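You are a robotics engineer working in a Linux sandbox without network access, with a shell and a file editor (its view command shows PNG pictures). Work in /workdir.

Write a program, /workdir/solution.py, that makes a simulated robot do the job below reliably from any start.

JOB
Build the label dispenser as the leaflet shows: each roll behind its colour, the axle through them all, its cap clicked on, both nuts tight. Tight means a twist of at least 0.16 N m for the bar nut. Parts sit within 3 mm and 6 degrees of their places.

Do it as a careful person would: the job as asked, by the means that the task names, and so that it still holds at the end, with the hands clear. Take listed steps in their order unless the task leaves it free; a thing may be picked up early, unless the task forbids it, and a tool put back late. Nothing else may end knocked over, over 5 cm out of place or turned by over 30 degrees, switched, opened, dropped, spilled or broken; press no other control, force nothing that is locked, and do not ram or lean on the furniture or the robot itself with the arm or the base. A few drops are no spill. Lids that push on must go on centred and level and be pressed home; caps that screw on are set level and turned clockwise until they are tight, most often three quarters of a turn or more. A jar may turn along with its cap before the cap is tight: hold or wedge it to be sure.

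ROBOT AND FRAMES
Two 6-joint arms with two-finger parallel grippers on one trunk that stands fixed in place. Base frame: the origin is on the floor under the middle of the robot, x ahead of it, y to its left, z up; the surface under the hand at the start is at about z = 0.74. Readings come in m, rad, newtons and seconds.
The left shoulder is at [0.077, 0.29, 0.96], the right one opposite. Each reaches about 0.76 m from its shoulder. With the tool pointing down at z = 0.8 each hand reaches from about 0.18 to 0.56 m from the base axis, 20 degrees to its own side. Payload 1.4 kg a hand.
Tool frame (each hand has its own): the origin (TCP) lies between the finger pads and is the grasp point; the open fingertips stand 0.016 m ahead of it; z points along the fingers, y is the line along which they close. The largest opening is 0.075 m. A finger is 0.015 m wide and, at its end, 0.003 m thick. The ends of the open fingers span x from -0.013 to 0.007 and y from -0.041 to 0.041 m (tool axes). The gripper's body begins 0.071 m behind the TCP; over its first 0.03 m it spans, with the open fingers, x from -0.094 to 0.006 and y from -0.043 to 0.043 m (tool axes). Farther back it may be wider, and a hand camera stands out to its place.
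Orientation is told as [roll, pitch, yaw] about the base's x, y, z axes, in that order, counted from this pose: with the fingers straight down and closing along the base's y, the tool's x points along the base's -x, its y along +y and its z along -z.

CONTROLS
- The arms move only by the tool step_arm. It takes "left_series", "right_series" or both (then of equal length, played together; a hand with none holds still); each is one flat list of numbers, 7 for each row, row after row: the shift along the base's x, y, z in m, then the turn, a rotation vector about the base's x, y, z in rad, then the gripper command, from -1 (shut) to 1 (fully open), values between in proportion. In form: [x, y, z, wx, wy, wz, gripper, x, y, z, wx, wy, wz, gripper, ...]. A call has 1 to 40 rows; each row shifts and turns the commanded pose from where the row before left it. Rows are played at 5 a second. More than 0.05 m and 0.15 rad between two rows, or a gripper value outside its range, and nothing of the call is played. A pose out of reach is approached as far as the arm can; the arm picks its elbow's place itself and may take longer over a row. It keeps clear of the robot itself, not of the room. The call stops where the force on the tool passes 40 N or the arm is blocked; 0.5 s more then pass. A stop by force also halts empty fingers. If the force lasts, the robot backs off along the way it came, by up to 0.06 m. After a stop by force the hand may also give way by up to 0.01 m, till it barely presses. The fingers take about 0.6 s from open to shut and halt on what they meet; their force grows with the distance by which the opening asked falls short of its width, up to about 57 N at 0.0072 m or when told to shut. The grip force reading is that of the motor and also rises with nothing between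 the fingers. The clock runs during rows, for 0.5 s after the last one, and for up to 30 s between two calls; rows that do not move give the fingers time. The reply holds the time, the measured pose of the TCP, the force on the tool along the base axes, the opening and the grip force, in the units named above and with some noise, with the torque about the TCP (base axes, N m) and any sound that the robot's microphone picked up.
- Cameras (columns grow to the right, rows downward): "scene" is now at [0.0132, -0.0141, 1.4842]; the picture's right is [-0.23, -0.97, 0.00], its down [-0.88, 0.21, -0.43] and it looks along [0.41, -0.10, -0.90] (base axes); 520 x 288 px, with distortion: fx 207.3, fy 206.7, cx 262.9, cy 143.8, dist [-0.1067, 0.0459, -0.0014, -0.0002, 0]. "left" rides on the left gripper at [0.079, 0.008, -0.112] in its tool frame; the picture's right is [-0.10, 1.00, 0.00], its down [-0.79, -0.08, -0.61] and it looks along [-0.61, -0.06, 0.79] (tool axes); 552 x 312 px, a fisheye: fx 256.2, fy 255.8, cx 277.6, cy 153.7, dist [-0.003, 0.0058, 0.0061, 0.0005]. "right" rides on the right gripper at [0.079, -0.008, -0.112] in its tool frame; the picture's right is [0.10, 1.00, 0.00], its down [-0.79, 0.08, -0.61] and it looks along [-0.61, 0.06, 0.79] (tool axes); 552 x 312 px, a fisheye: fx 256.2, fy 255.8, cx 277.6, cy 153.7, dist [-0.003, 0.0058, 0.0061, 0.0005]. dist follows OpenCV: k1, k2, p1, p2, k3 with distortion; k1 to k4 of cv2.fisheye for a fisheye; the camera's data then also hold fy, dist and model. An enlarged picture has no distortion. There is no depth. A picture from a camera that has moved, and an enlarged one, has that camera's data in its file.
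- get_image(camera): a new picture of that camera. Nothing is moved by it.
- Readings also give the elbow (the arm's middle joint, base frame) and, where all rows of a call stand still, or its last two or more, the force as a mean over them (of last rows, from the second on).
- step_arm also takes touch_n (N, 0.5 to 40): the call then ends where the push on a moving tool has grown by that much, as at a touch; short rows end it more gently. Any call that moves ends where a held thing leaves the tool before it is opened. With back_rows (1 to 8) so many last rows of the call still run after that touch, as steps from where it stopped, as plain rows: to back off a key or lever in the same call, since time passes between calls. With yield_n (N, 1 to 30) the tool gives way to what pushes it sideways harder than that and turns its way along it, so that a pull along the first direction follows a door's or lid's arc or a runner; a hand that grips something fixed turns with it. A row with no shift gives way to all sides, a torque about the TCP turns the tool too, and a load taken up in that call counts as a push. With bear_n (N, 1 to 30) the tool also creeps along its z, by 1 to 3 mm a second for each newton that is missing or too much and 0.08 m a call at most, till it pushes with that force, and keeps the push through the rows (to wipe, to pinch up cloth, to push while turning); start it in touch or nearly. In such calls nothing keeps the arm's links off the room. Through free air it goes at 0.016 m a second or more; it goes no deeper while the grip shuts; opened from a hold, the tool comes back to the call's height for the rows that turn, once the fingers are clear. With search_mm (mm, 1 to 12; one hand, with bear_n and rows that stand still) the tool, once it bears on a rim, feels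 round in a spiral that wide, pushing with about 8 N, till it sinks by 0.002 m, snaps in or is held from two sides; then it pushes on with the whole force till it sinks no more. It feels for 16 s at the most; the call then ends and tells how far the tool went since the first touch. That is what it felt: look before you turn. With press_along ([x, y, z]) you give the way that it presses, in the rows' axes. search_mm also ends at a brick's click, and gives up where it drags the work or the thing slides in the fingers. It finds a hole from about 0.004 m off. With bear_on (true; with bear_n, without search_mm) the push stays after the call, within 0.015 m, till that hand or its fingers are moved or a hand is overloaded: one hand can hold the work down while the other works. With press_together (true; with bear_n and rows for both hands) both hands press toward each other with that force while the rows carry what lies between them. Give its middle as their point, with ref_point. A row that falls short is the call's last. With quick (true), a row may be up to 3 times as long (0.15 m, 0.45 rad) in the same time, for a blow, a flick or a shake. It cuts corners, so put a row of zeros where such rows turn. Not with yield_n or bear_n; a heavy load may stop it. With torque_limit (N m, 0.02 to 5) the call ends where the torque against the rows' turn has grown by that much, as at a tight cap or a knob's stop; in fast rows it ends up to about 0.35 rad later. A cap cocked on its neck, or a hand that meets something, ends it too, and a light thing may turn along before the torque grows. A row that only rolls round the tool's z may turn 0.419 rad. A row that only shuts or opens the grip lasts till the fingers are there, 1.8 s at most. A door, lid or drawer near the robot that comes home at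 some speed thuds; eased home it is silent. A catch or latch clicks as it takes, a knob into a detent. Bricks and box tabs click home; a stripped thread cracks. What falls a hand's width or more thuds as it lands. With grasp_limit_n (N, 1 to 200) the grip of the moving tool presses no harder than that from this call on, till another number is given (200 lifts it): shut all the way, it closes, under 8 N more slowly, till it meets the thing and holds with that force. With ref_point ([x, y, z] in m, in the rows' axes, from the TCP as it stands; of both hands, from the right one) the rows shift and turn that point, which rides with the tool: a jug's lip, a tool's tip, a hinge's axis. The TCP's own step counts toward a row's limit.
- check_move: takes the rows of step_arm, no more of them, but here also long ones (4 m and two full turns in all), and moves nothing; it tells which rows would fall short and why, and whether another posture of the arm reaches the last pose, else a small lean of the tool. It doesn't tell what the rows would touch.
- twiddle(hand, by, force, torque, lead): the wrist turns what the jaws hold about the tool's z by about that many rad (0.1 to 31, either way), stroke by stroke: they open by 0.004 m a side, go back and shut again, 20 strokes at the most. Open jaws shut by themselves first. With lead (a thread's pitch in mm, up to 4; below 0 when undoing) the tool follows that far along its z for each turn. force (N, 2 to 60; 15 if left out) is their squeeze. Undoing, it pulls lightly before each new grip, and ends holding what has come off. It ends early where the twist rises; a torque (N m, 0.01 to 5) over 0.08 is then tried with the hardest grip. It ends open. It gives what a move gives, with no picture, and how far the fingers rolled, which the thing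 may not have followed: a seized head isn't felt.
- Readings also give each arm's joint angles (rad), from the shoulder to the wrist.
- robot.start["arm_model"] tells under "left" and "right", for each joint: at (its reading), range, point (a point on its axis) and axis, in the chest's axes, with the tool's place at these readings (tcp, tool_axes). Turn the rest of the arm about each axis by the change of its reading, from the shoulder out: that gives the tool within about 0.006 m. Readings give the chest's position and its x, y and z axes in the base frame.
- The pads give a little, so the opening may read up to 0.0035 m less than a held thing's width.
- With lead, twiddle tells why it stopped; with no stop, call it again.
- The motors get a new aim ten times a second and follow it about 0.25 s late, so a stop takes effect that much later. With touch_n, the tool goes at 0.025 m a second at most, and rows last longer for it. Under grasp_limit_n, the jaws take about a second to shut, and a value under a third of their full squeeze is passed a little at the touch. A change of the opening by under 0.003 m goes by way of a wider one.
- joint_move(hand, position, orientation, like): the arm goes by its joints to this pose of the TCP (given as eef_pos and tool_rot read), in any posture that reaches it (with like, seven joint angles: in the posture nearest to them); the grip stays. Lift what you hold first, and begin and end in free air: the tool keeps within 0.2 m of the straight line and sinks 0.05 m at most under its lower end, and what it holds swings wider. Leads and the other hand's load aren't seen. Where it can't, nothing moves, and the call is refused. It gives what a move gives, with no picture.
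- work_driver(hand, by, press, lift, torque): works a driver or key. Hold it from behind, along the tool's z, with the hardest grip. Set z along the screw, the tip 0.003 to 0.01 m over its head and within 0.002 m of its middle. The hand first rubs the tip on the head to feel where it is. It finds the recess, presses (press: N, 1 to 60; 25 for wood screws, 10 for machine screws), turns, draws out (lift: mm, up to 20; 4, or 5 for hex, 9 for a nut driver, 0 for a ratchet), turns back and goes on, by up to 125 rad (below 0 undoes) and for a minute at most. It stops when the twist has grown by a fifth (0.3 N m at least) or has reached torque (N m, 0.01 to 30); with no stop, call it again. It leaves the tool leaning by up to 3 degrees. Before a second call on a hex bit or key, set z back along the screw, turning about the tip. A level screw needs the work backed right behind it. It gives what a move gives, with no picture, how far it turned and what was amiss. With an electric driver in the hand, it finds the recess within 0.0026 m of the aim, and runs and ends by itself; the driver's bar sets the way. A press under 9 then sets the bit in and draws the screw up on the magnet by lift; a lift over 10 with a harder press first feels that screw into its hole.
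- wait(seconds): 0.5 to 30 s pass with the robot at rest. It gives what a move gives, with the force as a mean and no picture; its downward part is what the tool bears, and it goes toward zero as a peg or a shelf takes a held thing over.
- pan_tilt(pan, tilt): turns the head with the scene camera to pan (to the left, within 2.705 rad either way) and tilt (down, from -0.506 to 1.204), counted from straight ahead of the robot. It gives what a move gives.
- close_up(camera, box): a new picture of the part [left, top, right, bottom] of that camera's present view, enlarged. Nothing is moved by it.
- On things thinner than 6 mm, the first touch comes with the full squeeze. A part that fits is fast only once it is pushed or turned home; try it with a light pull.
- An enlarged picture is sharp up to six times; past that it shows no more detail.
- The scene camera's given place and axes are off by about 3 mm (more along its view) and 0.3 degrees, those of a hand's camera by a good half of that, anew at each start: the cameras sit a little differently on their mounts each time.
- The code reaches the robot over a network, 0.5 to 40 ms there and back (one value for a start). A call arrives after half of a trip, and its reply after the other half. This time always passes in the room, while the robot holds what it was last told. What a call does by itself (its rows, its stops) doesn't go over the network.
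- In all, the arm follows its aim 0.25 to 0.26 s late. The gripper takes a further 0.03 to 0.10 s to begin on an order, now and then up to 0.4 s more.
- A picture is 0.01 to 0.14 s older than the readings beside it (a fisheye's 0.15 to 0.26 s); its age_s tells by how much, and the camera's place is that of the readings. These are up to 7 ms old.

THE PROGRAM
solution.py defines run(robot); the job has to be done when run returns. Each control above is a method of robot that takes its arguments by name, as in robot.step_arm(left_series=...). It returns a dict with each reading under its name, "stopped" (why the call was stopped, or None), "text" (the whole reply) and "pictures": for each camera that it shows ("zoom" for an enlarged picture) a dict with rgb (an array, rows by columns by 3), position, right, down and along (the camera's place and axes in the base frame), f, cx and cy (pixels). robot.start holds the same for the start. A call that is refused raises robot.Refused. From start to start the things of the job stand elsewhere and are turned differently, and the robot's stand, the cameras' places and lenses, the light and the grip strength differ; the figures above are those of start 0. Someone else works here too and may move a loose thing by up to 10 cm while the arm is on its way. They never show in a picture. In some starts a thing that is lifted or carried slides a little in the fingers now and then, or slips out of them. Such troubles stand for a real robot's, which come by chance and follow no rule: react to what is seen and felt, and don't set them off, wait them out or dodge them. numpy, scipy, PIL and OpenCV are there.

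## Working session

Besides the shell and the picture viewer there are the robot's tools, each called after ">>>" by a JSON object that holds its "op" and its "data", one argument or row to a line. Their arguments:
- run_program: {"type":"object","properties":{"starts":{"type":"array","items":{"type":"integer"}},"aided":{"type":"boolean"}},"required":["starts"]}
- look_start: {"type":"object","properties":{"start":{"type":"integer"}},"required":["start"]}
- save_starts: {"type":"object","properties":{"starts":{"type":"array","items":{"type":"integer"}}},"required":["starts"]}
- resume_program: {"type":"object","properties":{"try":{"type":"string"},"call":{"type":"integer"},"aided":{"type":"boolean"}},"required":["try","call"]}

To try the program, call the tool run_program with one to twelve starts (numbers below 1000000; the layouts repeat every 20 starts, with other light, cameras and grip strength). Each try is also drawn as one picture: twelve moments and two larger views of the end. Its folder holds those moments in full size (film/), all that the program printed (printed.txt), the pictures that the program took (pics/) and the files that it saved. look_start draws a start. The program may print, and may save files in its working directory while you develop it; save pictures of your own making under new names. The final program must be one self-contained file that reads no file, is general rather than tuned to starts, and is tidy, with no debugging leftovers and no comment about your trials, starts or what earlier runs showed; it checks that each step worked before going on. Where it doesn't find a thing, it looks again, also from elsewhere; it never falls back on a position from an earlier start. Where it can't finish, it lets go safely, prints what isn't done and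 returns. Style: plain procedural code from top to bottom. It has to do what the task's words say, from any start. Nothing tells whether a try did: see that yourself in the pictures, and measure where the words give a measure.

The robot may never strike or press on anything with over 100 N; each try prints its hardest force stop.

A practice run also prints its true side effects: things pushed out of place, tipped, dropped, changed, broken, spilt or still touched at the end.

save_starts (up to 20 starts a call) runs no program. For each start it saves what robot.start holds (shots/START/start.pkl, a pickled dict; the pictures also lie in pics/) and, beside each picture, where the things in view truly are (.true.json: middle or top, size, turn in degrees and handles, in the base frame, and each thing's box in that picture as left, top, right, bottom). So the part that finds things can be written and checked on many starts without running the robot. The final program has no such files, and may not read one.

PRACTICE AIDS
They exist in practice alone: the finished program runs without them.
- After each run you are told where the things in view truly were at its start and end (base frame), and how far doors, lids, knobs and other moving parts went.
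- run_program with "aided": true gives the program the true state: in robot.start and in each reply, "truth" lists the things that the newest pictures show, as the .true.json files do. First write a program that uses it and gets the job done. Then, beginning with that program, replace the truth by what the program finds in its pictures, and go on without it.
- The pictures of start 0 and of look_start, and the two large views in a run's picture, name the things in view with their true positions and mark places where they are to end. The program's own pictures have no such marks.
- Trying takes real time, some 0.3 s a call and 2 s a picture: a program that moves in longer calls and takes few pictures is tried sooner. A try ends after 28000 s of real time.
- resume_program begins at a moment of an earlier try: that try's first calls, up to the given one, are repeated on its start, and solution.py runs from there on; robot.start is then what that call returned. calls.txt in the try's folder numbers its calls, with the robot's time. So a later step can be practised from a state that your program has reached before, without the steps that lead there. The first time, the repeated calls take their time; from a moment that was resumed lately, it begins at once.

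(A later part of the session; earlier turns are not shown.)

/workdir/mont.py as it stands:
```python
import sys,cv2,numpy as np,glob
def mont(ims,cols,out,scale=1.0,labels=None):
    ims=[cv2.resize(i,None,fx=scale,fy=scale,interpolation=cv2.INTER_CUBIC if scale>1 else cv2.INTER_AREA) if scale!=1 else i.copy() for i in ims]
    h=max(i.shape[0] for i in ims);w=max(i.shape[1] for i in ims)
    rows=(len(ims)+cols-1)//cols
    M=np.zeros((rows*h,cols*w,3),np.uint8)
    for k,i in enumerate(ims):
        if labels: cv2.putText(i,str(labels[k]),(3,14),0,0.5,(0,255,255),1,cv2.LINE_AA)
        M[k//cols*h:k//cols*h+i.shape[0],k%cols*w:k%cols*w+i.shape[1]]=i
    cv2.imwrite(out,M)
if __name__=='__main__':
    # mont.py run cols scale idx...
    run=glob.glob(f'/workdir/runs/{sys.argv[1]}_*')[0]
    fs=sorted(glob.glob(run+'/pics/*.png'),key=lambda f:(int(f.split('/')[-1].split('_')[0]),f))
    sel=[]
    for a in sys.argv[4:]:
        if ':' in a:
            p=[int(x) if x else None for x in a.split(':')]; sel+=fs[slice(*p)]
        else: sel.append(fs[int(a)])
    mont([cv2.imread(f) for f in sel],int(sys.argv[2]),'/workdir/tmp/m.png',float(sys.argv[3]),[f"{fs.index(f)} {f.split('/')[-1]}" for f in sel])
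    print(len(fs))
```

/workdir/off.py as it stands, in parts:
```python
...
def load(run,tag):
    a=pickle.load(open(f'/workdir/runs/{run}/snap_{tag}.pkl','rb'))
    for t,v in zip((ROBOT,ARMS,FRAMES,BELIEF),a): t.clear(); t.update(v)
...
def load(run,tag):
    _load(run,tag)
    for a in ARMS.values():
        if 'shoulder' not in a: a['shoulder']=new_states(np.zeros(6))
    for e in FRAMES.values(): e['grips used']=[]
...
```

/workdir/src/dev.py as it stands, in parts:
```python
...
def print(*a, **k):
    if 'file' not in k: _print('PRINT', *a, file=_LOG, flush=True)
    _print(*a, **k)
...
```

>>> {"op": "run_program", "data": {
  "starts": [132,133,134,135,136,137,138,139,140,141,142,143]
}}

```text
start 132: the program ran to its end; ended at 1214 s after 992 calls; force stops 0; side effects: none; picture: runs/039_start132/film.png
truly, at the start (base frame, m): end plate middle [0.357, 0.332, 0.787], turned -90.0 degrees; divider middle [0.357, 0.406, 0.787], turned -90.0 degrees; divider middle [0.357, 0.184, 0.787], turned -90.0 degrees; divider middle [0.357, 0.295, 0.787], turned -90.0 degrees; divider middle [0.357, 0.369, 0.787], turned -90.0 degrees; divider middle [0.357, 0.258, 0.787], turned -90.0 degrees; end plate middle [0.357, 0.221, 0.787], turned -90.0 degrees; red label roll middle [0.332, -0.375, 0.779], turned -51.0 degrees; orange label roll middle [0.447, -0.215, 0.779], turned -51.0 degrees; yellow label roll middle [0.332, -0.295, 0.779], turned -51.0 degrees; green label roll middle [0.332, -0.215, 0.779], turned -51.0 degrees; blue label roll middle [0.447, -0.375, 0.779], turned -51.0 degrees; purple label roll middle [0.447, -0.295, 0.779], turned -51.0 degrees; axle middle [0.467, -0.004, 0.768], turned -19.0 degrees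; guide bar middle [0.519, 0.0, 0.765], turned -90.0 degrees; axle cap middle [0.466, 0.262, 0.759], turned -36.0 degrees
truly, at the end (base frame, m): end plate middle [0.383, 0.102, 0.793], turned -90.0 degrees; divider middle [0.383, 0.068, 0.793], turned -90.0 degrees; divider middle [0.382, -0.068, 0.793], turned -90.0 degrees; divider middle [0.383, 0.0, 0.793], turned -90.0 degrees; divider middle [0.383, 0.034, 0.793], turned -90.0 degrees; divider middle [0.382, -0.033, 0.793], turned -90.0 degrees; end plate middle [0.382, -0.101, 0.793], turned -90.0 degrees; red label roll middle [0.383, 0.086, 0.801], turned 0.0 degrees; orange label roll middle [0.382, 0.052, 0.801], turned 0.0 degrees; yellow label roll middle [0.382, 0.017, 0.801], turned 0.0 degrees; green label roll middle [0.382, -0.017, 0.801], turned 0.0 degrees; blue label roll middle [0.382, -0.051, 0.801], turned 0.0 degrees; purple label roll middle [0.382, -0.083, 0.801], turned 0.0 degrees; axle middle [0.382, -0.003, 0.8], turned -178.0 degrees; guide bar middle [0.329, 0.001, 0.779], turned -90.0 degrees; axle cap middle [0.383, 0.116, 0.8], turned 0.0 degrees
The dispenser is built.

start 133: the program ran to its end; ended at 1253 s after 937 calls; force stops 0; side effects: none; picture: runs/039_start133/film.png
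truly, at the start (base frame, m): end plate middle [0.407, 0.332, 0.787], turned -90.0 degrees; divider middle [0.407, 0.406, 0.787], turned -90.0 degrees; divider middle [0.407, 0.184, 0.787], turned -90.0 degrees; divider middle [0.407, 0.295, 0.787], turned -90.0 degrees; divider middle [0.407, 0.369, 0.787], turned -90.0 degrees; divider middle [0.407, 0.258, 0.787], turned -90.0 degrees; end plate middle [0.407, 0.221, 0.787], turned -90.0 degrees; red label roll middle [0.382, -0.375, 0.779], turned -51.0 degrees; orange label roll middle [0.497, -0.215, 0.779], turned -51.0 degrees; yellow label roll middle [0.382, -0.295, 0.779], turned -51.0 degrees; green label roll middle [0.382, -0.215, 0.779], turned -51.0 degrees; blue label roll middle [0.497, -0.375, 0.779], turned -51.0 degrees; purple label roll middle [0.497, -0.295, 0.779], turned -51.0 degrees; axle middle [0.517, -0.004, 0.768], turned -19.0 degrees; guide bar middle [0.569, 0.0, 0.765], turned -90.0 degrees; axle cap middle [0.542, 0.173, 0.759], turned 93.0 degrees
truly, at the end (base frame, m): end plate middle [0.432, 0.103, 0.793], turned -90.0 degrees; divider middle [0.432, 0.069, 0.793], turned -90.0 degrees; divider middle [0.432, -0.067, 0.793], turned -90.0 degrees; divider middle [0.432, 0.001, 0.793], turned -90.0 degrees; divider middle [0.433, 0.035, 0.793], turned -90.0 degrees; divider middle [0.432, -0.033, 0.793], turned -90.0 degrees; end plate middle [0.432, -0.101, 0.793], turned -90.0 degrees; red label roll middle [0.432, 0.085, 0.801], turned 0.0 degrees; orange label roll middle [0.432, 0.052, 0.801], turned 0.0 degrees; yellow label roll middle [0.432, 0.017, 0.801], turned 0.0 degrees; green label roll middle [0.432, -0.016, 0.801], turned 0.0 degrees; blue label roll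 middle [0.432, -0.05, 0.801], turned 0.0 degrees; purple label roll middle [0.432, -0.083, 0.801], turned 180.0 degrees; axle middle [0.432, -0.002, 0.8], turned 180.0 degrees; guide bar middle [0.381, 0.002, 0.779], turned -90.0 degrees; axle cap middle [0.432, 0.116, 0.8], turned 180.0 degrees
The dispenser is built.

start 134: the program ran to its end; ended at 1267 s after 993 calls; force stops 0; side effects: none; picture: runs/039_start134/film.png
truly, at the start (base frame, m): end plate middle [0.407, 0.282, 0.787], turned -90.0 degrees; divider middle [0.407, 0.356, 0.787], turned -90.0 degrees; divider middle [0.407, 0.134, 0.787], turned -90.0 degrees; divider middle [0.407, 0.245, 0.787], turned -90.0 degrees; divider middle [0.407, 0.319, 0.787], turned -90.0 degrees; divider middle [0.407, 0.208, 0.787], turned -90.0 degrees; end plate middle [0.407, 0.171, 0.787], turned -90.0 degrees; red label roll middle [0.382, -0.425, 0.779], turned -51.0 degrees; orange label roll middle [0.497, -0.265, 0.779], turned -51.0 degrees; yellow label roll middle [0.382, -0.345, 0.779], turned -51.0 degrees; green label roll middle [0.382, -0.265, 0.779], turned -51.0 degrees; blue label roll middle [0.497, -0.425, 0.779], turned -51.0 degrees; purple label roll middle [0.497, -0.345, 0.779], turned -51.0 degrees; axle middle [0.517, -0.054, 0.768], turned -19.0 degrees; guide bar middle [0.569, -0.05, 0.765], turned -90.0 degrees; axle cap middle [0.521, 0.117, 0.759], turned -141.0 degrees
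truly, at the end (base frame, m): end plate middle [0.433, 0.053, 0.793], turned -90.0 degrees; divider middle [0.433, 0.018, 0.793], turned -91.0 degrees; divider middle [0.433, -0.118, 0.793], turned -90.0 degrees; divider middle [0.433, -0.05, 0.793], turned -90.0 degrees; divider middle [0.433, -0.016, 0.793], turned -90.0 degrees; divider middle [0.433, -0.083, 0.793], turned -90.0 degrees; end plate middle [0.433, -0.15, 0.793], turned -90.0 degrees; red label roll middle [0.433, 0.035, 0.801], turned 0.0 degrees; orange label roll middle [0.433, 0.001, 0.801], turned 0.0 degrees; yellow label roll middle [0.433, -0.032, 0.801], turned 0.0 degrees; green label roll middle [0.433, -0.067, 0.801], turned 0.0 degrees; blue label roll middle [0.433, -0.1, 0.801], turned 0.0 degrees; purple label roll middle [0.432, -0.133, 0.801], turned 0.0 degrees; axle middle [0.433, -0.054, 0.8], turned 177.0 degrees; guide bar middle [0.381, -0.05, 0.779], turned -90.0 degrees; axle cap middle [0.433, 0.065, 0.8], turned 0.0 degrees
The dispenser is built.

start 135: the program ran to its end; ended at 1179 s after 932 calls; force stops 0; side effects: none; picture: runs/039_start135/film.png
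truly, at the start (base frame, m): end plate middle [0.407, 0.382, 0.787], turned -90.0 degrees; divider middle [0.407, 0.456, 0.787], turned -90.0 degrees; divider middle [0.407, 0.234, 0.787], turned -90.0 degrees; divider middle [0.407, 0.345, 0.787], turned -90.0 degrees; divider middle [0.407, 0.419, 0.787], turned -90.0 degrees; divider middle [0.407, 0.308, 0.787], turned -90.0 degrees; end plate middle [0.407, 0.271, 0.787], turned -90.0 degrees; red label roll middle [0.382, -0.325, 0.779], turned -51.0 degrees; orange label roll middle [0.497, -0.165, 0.779], turned -51.0 degrees; yellow label roll middle [0.382, -0.245, 0.779], turned -51.0 degrees; green label roll middle [0.382, -0.165, 0.779], turned -51.0 degrees; blue label roll middle [0.497, -0.325, 0.779], turned -51.0 degrees; purple label roll middle [0.497, -0.245, 0.779], turned -51.0 degrees; axle middle [0.517, 0.046, 0.768], turned -19.0 degrees; guide bar middle [0.569, 0.05, 0.765], turned -90.0 degrees; axle cap middle [0.536, 0.257, 0.759], turned 81.0 degrees
truly, at the end (base frame, m): end plate middle [0.432, 0.152, 0.793], turned -90.0 degrees; divider middle [0.432, 0.118, 0.793], turned -90.0 degrees; divider middle [0.432, -0.017, 0.793], turned -90.0 degrees; divider middle [0.432, 0.05, 0.793], turned -90.0 degrees; divider middle [0.432, 0.084, 0.793], turned -90.0 degrees; divider middle [0.432, 0.017, 0.793], turned -90.0 degrees; end plate middle [0.432, -0.05, 0.793], turned -90.0 degrees; red label roll middle [0.432, 0.137, 0.801], turned 0.0 degrees; orange label roll middle [0.432, 0.102, 0.801], turned 0.0 degrees; yellow label roll middle [0.432, 0.067, 0.801], turned 0.0 degrees; green label roll middle [0.432, 0.033, 0.801], turned 0.0 degrees; blue label roll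 middle [0.432, 0.0, 0.801], turned 0.0 degrees; purple label roll middle [0.432, -0.033, 0.801], turned 0.0 degrees; axle middle [0.432, 0.047, 0.8], turned 137.0 degrees; guide bar middle [0.38, 0.05, 0.779], turned -90.0 degrees; axle cap middle [0.432, 0.166, 0.8], turned 180.0 degrees
The dispenser is built.

start 136: the program ran to its end; ended at 1293 s after 1004 calls; force stops 0; side effects: none; picture: runs/039_start136/film.png
truly, at the start (base frame, m): end plate middle [0.307, 0.282, 0.787], turned -90.0 degrees; divider middle [0.307, 0.356, 0.787], turned -90.0 degrees; divider middle [0.307, 0.134, 0.787], turned -90.0 degrees; divider middle [0.307, 0.245, 0.787], turned -90.0 degrees; divider middle [0.307, 0.319, 0.787], turned -90.0 degrees; divider middle [0.307, 0.208, 0.787], turned -90.0 degrees; end plate middle [0.307, 0.171, 0.787], turned -90.0 degrees; red label roll middle [0.282, -0.425, 0.779], turned -51.0 degrees; orange label roll middle [0.397, -0.265, 0.779], turned -51.0 degrees; yellow label roll middle [0.282, -0.345, 0.779], turned -51.0 degrees; green label roll middle [0.282, -0.265, 0.779], turned -51.0 degrees; blue label roll middle [0.397, -0.425, 0.779], turned -51.0 degrees; purple label roll middle [0.397, -0.345, 0.779], turned -51.0 degrees; axle middle [0.417, -0.054, 0.768], turned -19.0 degrees; guide bar middle [0.469, -0.05, 0.765], turned -90.0 degrees; axle cap middle [0.427, 0.157, 0.759], turned -105.0 degrees
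truly, at the end (base frame, m): end plate middle [0.333, 0.053, 0.793], turned -91.0 degrees; divider middle [0.332, 0.018, 0.793], turned -90.0 degrees; divider middle [0.332, -0.118, 0.793], turned -90.0 degrees; divider middle [0.332, -0.05, 0.793], turned -90.0 degrees; divider middle [0.332, -0.016, 0.793], turned -90.0 degrees; divider middle [0.332, -0.083, 0.793], turned -90.0 degrees; end plate middle [0.332, -0.151, 0.793], turned -90.0 degrees; red label roll middle [0.332, 0.037, 0.801], turned 0.0 degrees; orange label roll middle [0.332, 0.002, 0.801], turned 0.0 degrees; yellow label roll middle [0.332, -0.032, 0.801], turned 0.0 degrees; green label roll middle [0.332, -0.066, 0.801], turned 0.0 degrees; blue label roll middle [0.332, -0.1, 0.801], turned 0.0 degrees; purple label roll middle [0.332, -0.134, 0.801], turned 0.0 degrees; axle middle [0.332, -0.053, 0.8], turned 0.0 degrees; guide bar middle [0.28, -0.049, 0.779], turned -90.0 degrees; axle cap middle [0.333, 0.066, 0.8], turned -179.0 degrees
Trying again: the nut 1 is not where it was.
The dispenser is built.

start 137: the program ran to its end; ended at 1417 s after 1122 calls; force stops 0; side effects: none; picture: runs/039_start137/film.png
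truly, at the start (base frame, m): end plate middle [0.307, 0.282, 0.787], turned -90.0 degrees; divider middle [0.307, 0.356, 0.787], turned -90.0 degrees; divider middle [0.307, 0.134, 0.787], turned -90.0 degrees; divider middle [0.307, 0.245, 0.787], turned -90.0 degrees; divider middle [0.307, 0.319, 0.787], turned -90.0 degrees; divider middle [0.307, 0.208, 0.787], turned -90.0 degrees; end plate middle [0.307, 0.171, 0.787], turned -90.0 degrees; red label roll middle [0.282, -0.425, 0.779], turned -51.0 degrees; orange label roll middle [0.397, -0.265, 0.779], turned -51.0 degrees; yellow label roll middle [0.282, -0.345, 0.779], turned -51.0 degrees; green label roll middle [0.282, -0.265, 0.779], turned -51.0 degrees; blue label roll middle [0.397, -0.425, 0.779], turned -51.0 degrees; purple label roll middle [0.397, -0.345, 0.779], turned -51.0 degrees; axle middle [0.417, -0.054, 0.768], turned -19.0 degrees; guide bar middle [0.469, -0.05, 0.765], turned -90.0 degrees; axle cap middle [0.423, 0.16, 0.759], turned 170.0 degrees
truly, at the end (base frame, m): end plate middle [0.333, 0.052, 0.793], turned -90.0 degrees; divider middle [0.333, 0.018, 0.793], turned -90.0 degrees; divider middle [0.332, -0.118, 0.793], turned -90.0 degrees; divider middle [0.333, -0.05, 0.793], turned -90.0 degrees; divider middle [0.333, -0.016, 0.793], turned -90.0 degrees; divider middle [0.332, -0.084, 0.793], turned -90.0 degrees; end plate middle [0.332, -0.152, 0.793], turned -90.0 degrees; red label roll middle [0.333, 0.036, 0.801], turned 0.0 degrees; orange label roll middle [0.333, 0.001, 0.801], turned 0.0 degrees; yellow label roll middle [0.333, -0.032, 0.801], turned 0.0 degrees; green label roll middle [0.333, -0.067, 0.801], turned 0.0 degrees; blue label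 roll middle [0.333, -0.1, 0.801], turned 0.0 degrees; purple label roll middle [0.332, -0.135, 0.801], turned 0.0 degrees; axle middle [0.333, -0.053, 0.8], turned 0.0 degrees; guide bar middle [0.281, -0.049, 0.779], turned -90.0 degrees; axle cap middle [0.333, 0.066, 0.8], turned 0.0 degrees
The dispenser is built.

start 138: the program ran to its end; ended at 1261 s after 996 calls; force stops 0; side effects: none; picture: runs/039_start138/film.png
truly, at the start (base frame, m): end plate middle [0.407, 0.282, 0.787], turned -90.0 degrees; divider middle [0.407, 0.356, 0.787], turned -90.0 degrees; divider middle [0.407, 0.134, 0.787], turned -90.0 degrees; divider middle [0.407, 0.245, 0.787], turned -90.0 degrees; divider middle [0.407, 0.319, 0.787], turned -90.0 degrees; divider middle [0.407, 0.208, 0.787], turned -90.0 degrees; end plate middle [0.407, 0.171, 0.787], turned -90.0 degrees; red label roll middle [0.382, -0.425, 0.779], turned -51.0 degrees; orange label roll middle [0.497, -0.265, 0.779], turned -51.0 degrees; yellow label roll middle [0.382, -0.345, 0.779], turned -51.0 degrees; green label roll middle [0.382, -0.265, 0.779], turned -51.0 degrees; blue label roll middle [0.497, -0.425, 0.779], turned -51.0 degrees; purple label roll middle [0.497, -0.345, 0.779], turned -51.0 degrees; axle middle [0.517, -0.054, 0.768], turned -19.0 degrees; guide bar middle [0.569, -0.05, 0.765], turned -90.0 degrees; axle cap middle [0.515, 0.226, 0.759], turned 98.0 degrees
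truly, at the end (base frame, m): end plate middle [0.433, 0.051, 0.793], turned -90.0 degrees; divider middle [0.433, 0.019, 0.793], turned -90.0 degrees; divider middle [0.432, -0.117, 0.793], turned -90.0 degrees; divider middle [0.433, -0.049, 0.793], turned -90.0 degrees; divider middle [0.433, -0.015, 0.793], turned -90.0 degrees; divider middle [0.433, -0.083, 0.793], turned -90.0 degrees; end plate middle [0.432, -0.151, 0.793], turned -90.0 degrees; red label roll middle [0.433, 0.035, 0.801], turned 0.0 degrees; orange label roll middle [0.433, 0.002, 0.801], turned 0.0 degrees; yellow label roll middle [0.433, -0.033, 0.801], turned 0.0 degrees; green label roll middle [0.432, -0.066, 0.801], turned 0.0 degrees; blue label roll middle [0.432, -0.101, 0.801], turned 0.0 degrees; purple label roll middle [0.432, -0.133, 0.801], turned 0.0 degrees; axle middle [0.433, -0.053, 0.8], turned -6.0 degrees; guide bar middle [0.381, -0.049, 0.779], turned -90.0 degrees; axle cap middle [0.433, 0.066, 0.8], turned 0.0 degrees
The dispenser is built.

start 139: the program ran to its end; ended at 1310 s after 1006 calls; force stops 0; side effects: none; picture: runs/039_start139/film.png
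truly, at the start (base frame, m): end plate middle [0.357, 0.232, 0.787], turned -90.0 degrees; divider middle [0.357, 0.306, 0.787], turned -90.0 degrees; divider middle [0.357, 0.084, 0.787], turned -90.0 degrees; divider middle [0.357, 0.195, 0.787], turned -90.0 degrees; divider middle [0.357, 0.269, 0.787], turned -90.0 degrees; divider middle [0.357, 0.158, 0.787], turned -90.0 degrees; end plate middle [0.357, 0.121, 0.787], turned -90.0 degrees; red label roll middle [0.332, -0.475, 0.779], turned -51.0 degrees; orange label roll middle [0.447, -0.315, 0.779], turned -51.0 degrees; yellow label roll middle [0.332, -0.395, 0.779], turned -51.0 degrees; green label roll middle [0.332, -0.315, 0.779], turned -51.0 degrees; blue label roll middle [0.447, -0.475, 0.779], turned -51.0 degrees; purple label roll middle [0.447, -0.395, 0.779], turned -51.0 degrees; axle middle [0.467, -0.104, 0.768], turned -19.0 degrees; guide bar middle [0.519, -0.1, 0.765], turned -90.0 degrees; axle cap middle [0.474, 0.08, 0.759], turned 32.0 degrees
truly, at the end (base frame, m): end plate middle [0.384, 0.002, 0.793], turned -90.0 degrees; divider middle [0.384, -0.032, 0.793], turned -90.0 degrees; divider middle [0.383, -0.168, 0.793], turned -90.0 degrees; divider middle [0.383, -0.1, 0.793], turned -90.0 degrees; divider middle [0.383, -0.066, 0.793], turned -90.0 degrees; divider middle [0.383, -0.134, 0.793], turned -90.0 degrees; end plate middle [0.383, -0.2, 0.793], turned -90.0 degrees; red label roll middle [0.383, -0.015, 0.801], turned 0.0 degrees; orange label roll middle [0.383, -0.049, 0.801], turned 180.0 degrees; yellow label roll middle [0.383, -0.082, 0.801], turned 0.0 degrees; green label roll middle [0.383, -0.117, 0.801], turned 0.0 degrees; blue label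 roll middle [0.383, -0.15, 0.801], turned 0.0 degrees; purple label roll middle [0.383, -0.183, 0.801], turned 0.0 degrees; axle middle [0.383, -0.103, 0.8], turned 12.0 degrees; guide bar middle [0.33, -0.1, 0.779], turned -90.0 degrees; axle cap middle [0.384, 0.016, 0.8], turned 180.0 degrees
Trying again: the nut 1 is not where it was.
The dispenser is built.

start 140: the program ran to its end; ended at 1244 s after 994 calls; force stops 0; side effects: none; picture: runs/039_start140/film.png
truly, at the start (base frame, m): end plate middle [0.307, 0.232, 0.787], turned -90.0 degrees; divider middle [0.307, 0.306, 0.787], turned -90.0 degrees; divider middle [0.307, 0.084, 0.787], turned -90.0 degrees; divider middle [0.307, 0.195, 0.787], turned -90.0 degrees; divider middle [0.307, 0.269, 0.787], turned -90.0 degrees; divider middle [0.307, 0.158, 0.787], turned -90.0 degrees; end plate middle [0.307, 0.121, 0.787], turned -90.0 degrees; red label roll middle [0.282, -0.475, 0.779], turned -51.0 degrees; orange label roll middle [0.397, -0.315, 0.779], turned -51.0 degrees; yellow label roll middle [0.282, -0.395, 0.779], turned -51.0 degrees; green label roll middle [0.282, -0.315, 0.779], turned -51.0 degrees; blue label roll middle [0.397, -0.475, 0.779], turned -51.0 degrees; purple label roll middle [0.397, -0.395, 0.779], turned -51.0 degrees; axle middle [0.417, -0.104, 0.768], turned -19.0 degrees; guide bar middle [0.469, -0.1, 0.765], turned -90.0 degrees; axle cap middle [0.412, 0.089, 0.759], turned -138.0 degrees
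truly, at the end (base frame, m): end plate middle [0.333, 0.002, 0.793], turned -90.0 degrees; divider middle [0.333, -0.032, 0.793], turned -90.0 degrees; divider middle [0.333, -0.168, 0.793], turned -90.0 degrees; divider middle [0.333, -0.1, 0.793], turned -90.0 degrees; divider middle [0.333, -0.066, 0.793], turned -90.0 degrees; divider middle [0.333, -0.133, 0.793], turned -90.0 degrees; end plate middle [0.332, -0.201, 0.793], turned -90.0 degrees; red label roll middle [0.333, -0.014, 0.801], turned 0.0 degrees; orange label roll middle [0.333, -0.048, 0.801], turned 0.0 degrees; yellow label roll middle [0.333, -0.083, 0.801], turned 0.0 degrees; green label roll middle [0.332, -0.117, 0.801], turned 0.0 degrees; blue label roll middle [0.332, -0.151, 0.801], turned 0.0 degrees; purple label roll middle [0.332, -0.184, 0.801], turned 0.0 degrees; axle middle [0.333, -0.103, 0.8], turned 10.0 degrees; guide bar middle [0.28, -0.1, 0.779], turned -90.0 degrees; axle cap middle [0.333, 0.016, 0.8], turned 0.0 degrees
The dispenser is built.

start 141: the program ran to its end; ended at 1317 s after 1056 calls; force stops 0; side effects: none; picture: runs/039_start141/film.png
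truly, at the start (base frame, m): end plate middle [0.307, 0.232, 0.787], turned -90.0 degrees; divider middle [0.307, 0.306, 0.787], turned -90.0 degrees; divider middle [0.307, 0.084, 0.787], turned -90.0 degrees; divider middle [0.307, 0.195, 0.787], turned -90.0 degrees; divider middle [0.307, 0.269, 0.787], turned -90.0 degrees; divider middle [0.307, 0.158, 0.787], turned -90.0 degrees; end plate middle [0.307, 0.121, 0.787], turned -90.0 degrees; red label roll middle [0.282, -0.475, 0.779], turned -51.0 degrees; orange label roll middle [0.397, -0.315, 0.779], turned -51.0 degrees; yellow label roll middle [0.282, -0.395, 0.779], turned -51.0 degrees; green label roll middle [0.282, -0.315, 0.779], turned -51.0 degrees; blue label roll middle [0.397, -0.475, 0.779], turned -51.0 degrees; purple label roll middle [0.397, -0.395, 0.779], turned -51.0 degrees; axle middle [0.417, -0.104, 0.768], turned -19.0 degrees; guide bar middle [0.469, -0.1, 0.765], turned -90.0 degrees; axle cap middle [0.442, 0.157, 0.759], turned -110.0 degrees
truly, at the end (base frame, m): end plate middle [0.333, 0.002, 0.793], turned -90.0 degrees; divider middle [0.333, -0.032, 0.793], turned -90.0 degrees; divider middle [0.333, -0.168, 0.793], turned -90.0 degrees; divider middle [0.333, -0.1, 0.793], turned -90.0 degrees; divider middle [0.333, -0.066, 0.793], turned -90.0 degrees; divider middle [0.333, -0.133, 0.793], turned -90.0 degrees; end plate middle [0.333, -0.201, 0.793], turned -90.0 degrees; red label roll middle [0.333, -0.014, 0.801], turned 0.0 degrees; orange label roll middle [0.333, -0.047, 0.801], turned 0.0 degrees; yellow label roll middle [0.333, -0.082, 0.801], turned 0.0 degrees; green label roll middle [0.333, -0.117, 0.801], turned 0.0 degrees; blue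 label roll middle [0.333, -0.15, 0.801], turned 0.0 degrees; purple label roll middle [0.333, -0.183, 0.801], turned 0.0 degrees; axle middle [0.333, -0.103, 0.8], turned 2.0 degrees; guide bar middle [0.281, -0.1, 0.779], turned -90.0 degrees; axle cap middle [0.333, 0.016, 0.8], turned 0.0 degrees
The dispenser is built.

start 142: the program ran to its end; ended at 1304 s after 1062 calls; force stops 0; side effects: none; picture: runs/039_start142/film.png
truly, at the start (base frame, m): end plate middle [0.307, 0.282, 0.787], turned -90.0 degrees; divider middle [0.307, 0.356, 0.787], turned -90.0 degrees; divider middle [0.307, 0.134, 0.787], turned -90.0 degrees; divider middle [0.307, 0.245, 0.787], turned -90.0 degrees; divider middle [0.307, 0.319, 0.787], turned -90.0 degrees; divider middle [0.307, 0.208, 0.787], turned -90.0 degrees; end plate middle [0.307, 0.171, 0.787], turned -90.0 degrees; red label roll middle [0.282, -0.425, 0.779], turned -51.0 degrees; orange label roll middle [0.397, -0.265, 0.779], turned -51.0 degrees; yellow label roll middle [0.282, -0.345, 0.779], turned -51.0 degrees; green label roll middle [0.282, -0.265, 0.779], turned -51.0 degrees; blue label roll middle [0.397, -0.425, 0.779], turned -51.0 degrees; purple label roll middle [0.397, -0.345, 0.779], turned -51.0 degrees; axle middle [0.417, -0.054, 0.768], turned -19.0 degrees; guide bar middle [0.469, -0.05, 0.765], turned -90.0 degrees; axle cap middle [0.451, 0.154, 0.759], turned 100.0 degrees
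truly, at the end (base frame, m): end plate middle [0.333, 0.052, 0.793], turned -90.0 degrees; divider middle [0.333, 0.018, 0.793], turned -90.0 degrees; divider middle [0.333, -0.118, 0.793], turned -90.0 degrees; divider middle [0.333, -0.05, 0.793], turned -90.0 degrees; divider middle [0.333, -0.016, 0.793], turned -90.0 degrees; divider middle [0.333, -0.083, 0.793], turned -90.0 degrees; end plate middle [0.333, -0.151, 0.793], turned -90.0 degrees; red label roll middle [0.333, 0.035, 0.801], turned 0.0 degrees; orange label roll middle [0.333, 0.003, 0.801], turned 0.0 degrees; yellow label roll middle [0.333, -0.032, 0.801], turned 0.0 degrees; green label roll middle [0.333, -0.065, 0.801], turned 0.0 degrees; blue label roll middle [0.333, -0.102, 0.801], turned 0.0 degrees; purple label roll middle [0.332, -0.133, 0.801], turned 0.0 degrees; axle middle [0.333, -0.052, 0.8], turned 169.0 degrees; guide bar middle [0.281, -0.049, 0.779], turned -90.0 degrees; axle cap middle [0.333, 0.067, 0.8], turned 0.0 degrees
The dispenser is built.

start 143: the program ran to its end; ended at 1221 s after 967 calls; force stops 0; side effects: none; picture: runs/039_start143/film.png
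truly, at the start (base frame, m): end plate middle [0.307, 0.332, 0.787], turned -90.0 degrees; divider middle [0.307, 0.406, 0.787], turned -90.0 degrees; divider middle [0.307, 0.184, 0.787], turned -90.0 degrees; divider middle [0.307, 0.295, 0.787], turned -90.0 degrees; divider middle [0.307, 0.369, 0.787], turned -90.0 degrees; divider middle [0.307, 0.258, 0.787], turned -90.0 degrees; end plate middle [0.307, 0.221, 0.787], turned -90.0 degrees; red label roll middle [0.282, -0.375, 0.779], turned -51.0 degrees; orange label roll middle [0.397, -0.215, 0.779], turned -51.0 degrees; yellow label roll middle [0.282, -0.295, 0.779], turned -51.0 degrees; green label roll middle [0.282, -0.215, 0.779], turned -51.0 degrees; blue label roll middle [0.397, -0.375, 0.779], turned -51.0 degrees; purple label roll middle [0.397, -0.295, 0.779], turned -51.0 degrees; axle middle [0.417, -0.004, 0.768], turned -19.0 degrees; guide bar middle [0.469, 0.0, 0.765], turned -90.0 degrees; axle cap middle [0.432, 0.16, 0.759], turned 33.0 degrees
truly, at the end (base frame, m): end plate middle [0.333, 0.102, 0.793], turned -90.0 degrees; divider middle [0.333, 0.068, 0.793], turned -90.0 degrees; divider middle [0.333, -0.066, 0.793], turned -90.0 degrees; divider middle [0.333, 0.001, 0.793], turned -90.0 degrees; divider middle [0.333, 0.035, 0.793], turned -90.0 degrees; divider middle [0.333, -0.033, 0.793], turned -90.0 degrees; end plate middle [0.333, -0.1, 0.793], turned -90.0 degrees; red label roll middle [0.333, 0.086, 0.801], turned 0.0 degrees; orange label roll middle [0.333, 0.052, 0.801], turned 0.0 degrees; yellow label roll middle [0.333, 0.019, 0.801], turned 0.0 degrees; green label roll middle [0.332, -0.016, 0.801], turned 0.0 degrees; blue label roll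 middle [0.332, -0.049, 0.801], turned 0.0 degrees; purple label roll middle [0.332, -0.083, 0.801], turned 0.0 degrees; axle middle [0.333, -0.003, 0.8], turned 167.0 degrees; guide bar middle [0.281, 0.001, 0.779], turned -90.0 degrees; axle cap middle [0.333, 0.116, 0.8], turned 180.0 degrees
The dispenser is built.
```

```bash
cd /workdir
ls runs/039_start132/film; python - <<'E'
import cv2,glob
for f in sorted(glob.glob('runs/039_start132/film/*'))[-3:]: print(f,cv2.imread(f).shape)
print(cv2.imread('runs/039_start132/film.png').shape)
E
```

```text
00_0s.png
01_54s.png
02_91s.png
03_138s.png
04_198s.png
05_299s.png
06_420s.png
07_583s.png
08_798s.png
09_931s.png
10_1089s.png
11_1214s.png
runs/039_start132/film/09_931s.png (400, 640, 3)
runs/039_start132/film/10_1089s.png (400, 640, 3)
runs/039_start132/film/11_1214s.png (400, 640, 3)
(1000, 1280, 3)
```

View /workdir/runs/039_start139/film.png

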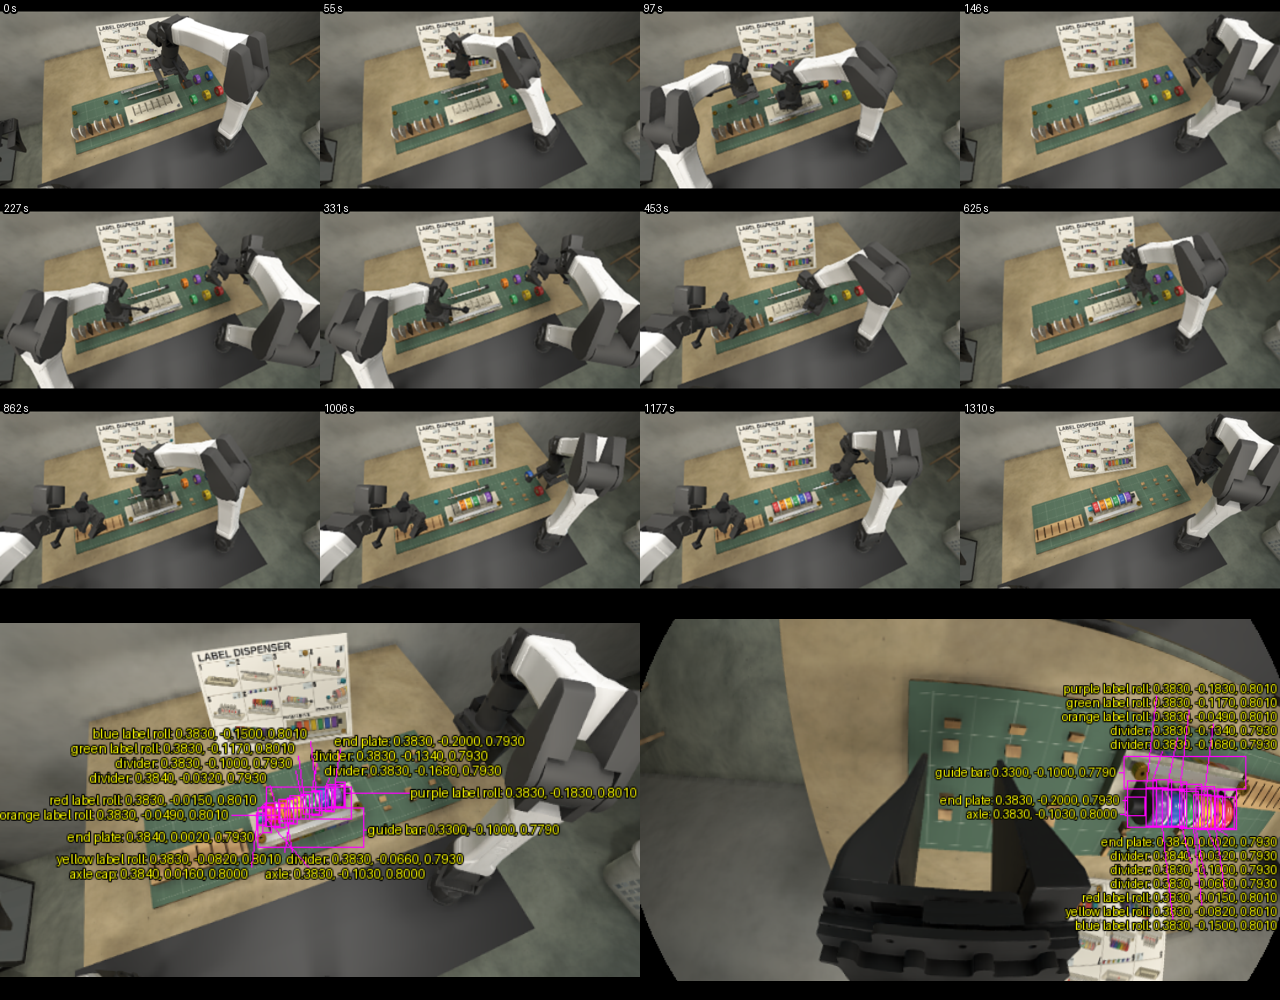

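```bash
cd /workdir; cat > t50.py <<'E'
import glob,json,cv2,sys,numpy as np
from mont import mont
W={0:(.3325,-.1),1:(.3325,-.1),2:(.332,-.05),16:(.332,-.05),17:(.332,-.05),3:(.332,0),10:(.332,0),11:(.332,-.15),5:(.382,-.05),7:(.382,-.1),19:(.382,-.1),8:(.382,-.15),9:(.382,0),12:(.382,0),6:(.432,-.1),14:(.432,-.05),18:(.432,-.05),4:(.432,0),13:(.432,0),15:(.432,.05)}
ims=[];lab=[]
for d in sorted(glob.glob(f'runs/{sys.argv[1]}_*')):
    s=int(d.split('start')[1]); w=W[s%20]
    fs=sorted(glob.glob(d+'/pics/*_zoom.png'),key=lambda f:-int(f.split('/')[-1].split('_')[0]))[:70]
    for side in (1,-1):
        P=np.array([w[0]-0.052,w[1]+side*0.13,0.789]); best=None
        for f in fs:
            j=json.load(open(f[:-4]+'.json')); v=P-j['position']; c=np.array([v@j['right'],v@j['down'],v@j['along']])
            if j['position'][2]>1.3 or c[2]<0.05: continue
            u=c[:2]/c[2]*j['f']+(j['cx'],j['cy']); r=0.03*j['f']/c[2]
            if not (u>r*0.5).all() or not (u<552-r*0.5).all(): continue
            im=cv2.imread(f); M=np.float32([[120/r,0,120-u[0]*120/r],[0,120/r,120-u[1]*120/r]]); crop=cv2.warpAffine(im,M,(240,240),flags=cv2.INTER_CUBIC)
            h=cv2.cvtColor(crop,cv2.COLOR_BGR2HSV); brass=((h[...,0]>14)&(h[...,0]<28)&(h[...,1]>170)).mean()
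            sc=min(brass,0.08)*10-np.linalg.norm(v)-0.5*abs(v[2])/np.linalg.norm(v)
            if best is None or sc>best[0]: best=(sc,crop,f)
        ims.append(best[1]); lab.append(f"{s} {'L' if side>0 else 'R'} {best[2].split('/')[-1][:4]}")
mont(ims,8,'tmp/m.png',1,lab)
E
grep -n "STUD_Y" src/b_shapes.py | head -2; python t50.py 039
```

```text
8:STUD_X, STUD_Y, STUD_HEIGHT, WASHER_HEIGHT = -0.052, 0.128, 0.0226, 0.0016
73:    for y in (-STUD_Y, STUD_Y):
```

View /workdir/tmp/m.png

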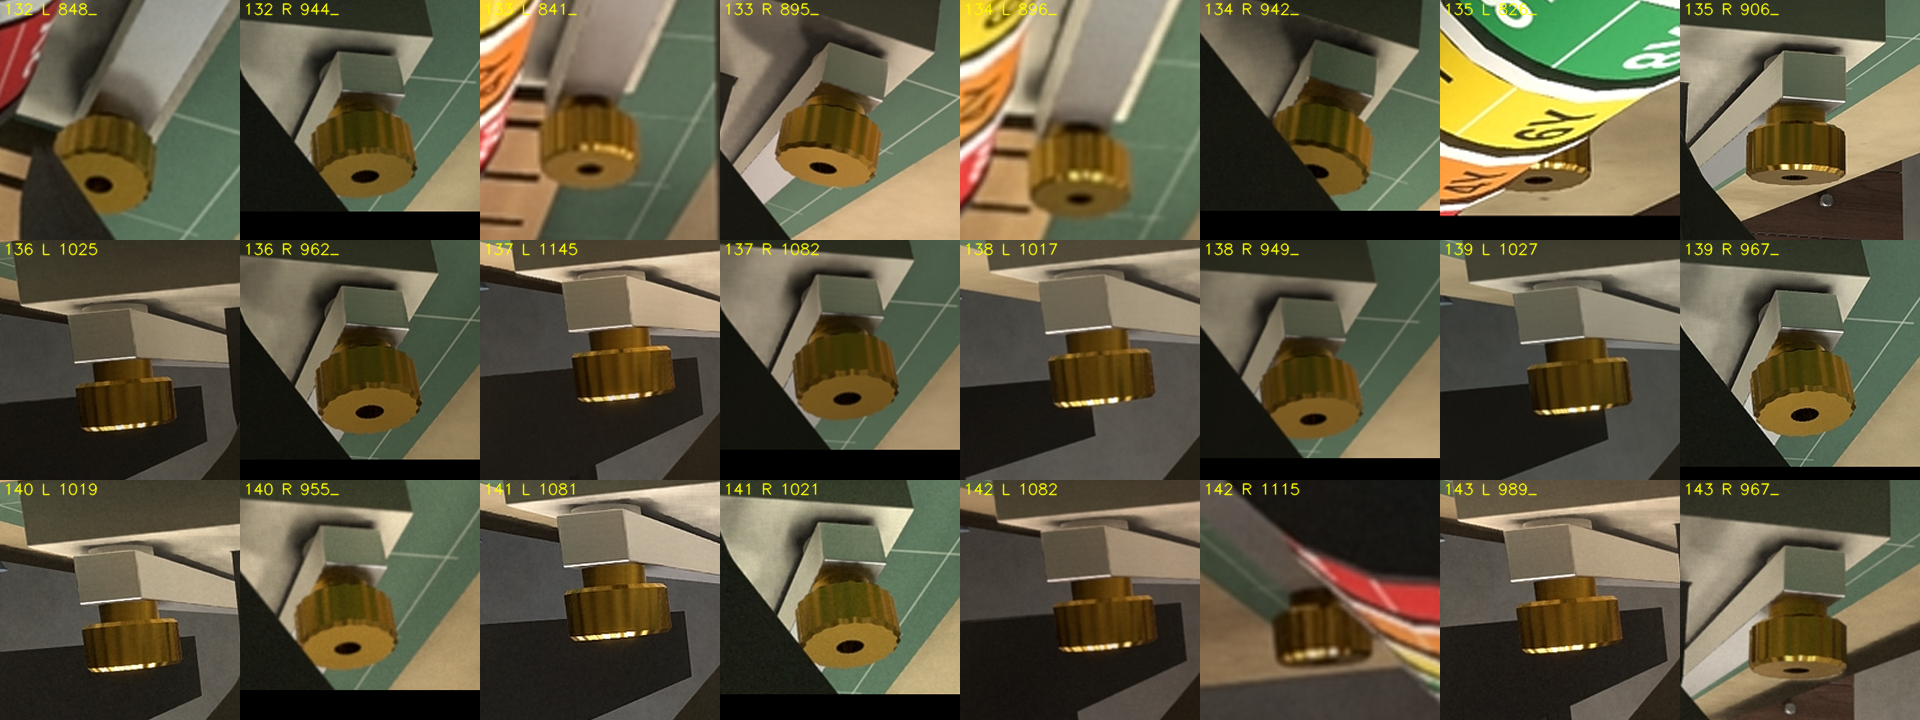

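```bash
cd /workdir; python - <<'E'
import glob,re,numpy as np
T=[];H=[]
for d in sorted(glob.glob('runs/038_*')):
    L=open(d+'/log.txt').read().split('\n'); last=None
    for l in L:
        if l.startswith('STROKE'): last=l
        if l.startswith(('SNAP s2 ','SNAP s3 ')):
            m=re.search(r' (\S+) (\S+) \[',last); T.append(float(m[1])); H.append(float(m[2])*1e3)
print(len(T),'twist beyond friction',np.round([min(T),np.median(T),max(T)],3),'height mm',np.round([min(H),max(H)],2))
E
cmp solution.py tmp/final2.py && echo same; grep -n "#" solution.py | grep -v "# ------" | cut -c1-150; grep -n "^import\|^from\|open(\|print(" solution.py; sed -n 1,16p solution.py
```

```text
24 twist beyond friction [0.21  0.26  0.325] height mm [0.11 0.9 ]
same
17:ARM_STIFFNESS = 1500   # N/m, in a soft posture
19:ROBOT = {}    # the robot, its newest readings and the cameras' lenses
20:ARMS = {}     # for each hand: kinematic model, read pose, opening, what it holds
21:FRAMES = {}   # parts, fingers and cameras, each posed on a parent frame
22:BELIEF = {}   # the filter's state vector and covariance
905:# Ways to rest: the height over the table and the tilt about the part's x. The first is as the kit is laid out.
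913:# By how much a part that drops is likely to tumble about its own axes, and how far it may get.
1138:TRAVEL_HEIGHT = 0.075   # of the lowest carried point, over the base's top
1139:CLEARANCE = 0.016       # by which the fingers open wider than a part
1140:EASY_REACH = 0.35       # how far ahead the hands work best
1153:# Turns of a part that the closing fingers bring about or put right by themselves.
1156:# Ways to grip: the cost, the tool's pose in the part's axes and the width between the fingers.
1189:# Grips on a part that has fallen over, and the ways in which a hand may lean to set it upright.
1540:# The height over its seat at which a part first meets the dispenser.
1685:ROLL_PITCH = SLOT_PITCH + 0.00025   # the end plates nudge the rolls inward when the cap is pressed on
1690:FIRST_FEED = 0.135   # how far the axle is fed in before the hand moves to its knob
1691:NUT_START = 0.0065   # height over the bar at which a nut rests on the stud's thread
1693:CAP_FORCE = 24       # the hardest push on the cap
7:import itertools
9:import cv2
10:import numpy as np
11:from scipy.spatial import ConvexHull
1990:            print(f"Trying again: {trouble}.")
2025:        print(f"Giving up: {trouble}.")
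2029:        print(f"The hands are not parked: {trouble}.")
2030:    print("Not done: " + ", ".join(step[0] for step in to_do) + "." if to_do else "The dispenser is built.")
"""Builds the label dispenser: guide bar, nuts, end plates, dividers, rolls, axle and cap.

The arms' own readings are a few millimetres and degrees off, so every step is guided by pictures.
One Kalman filter holds the errors of the arms and cameras and the poses of all parts; it is fed by
fitting the parts' outlines to the edges in enlarged pictures.
"""
import itertools

import cv2
import numpy as np
from scipy.spatial import ConvexHull

HANDS = ("left", "right")
X, Y, Z = np.eye(3)
TOOL_DOWN = np.diag([-1.0, 1.0, -1.0])
MAX_OPENING = 0.075
```

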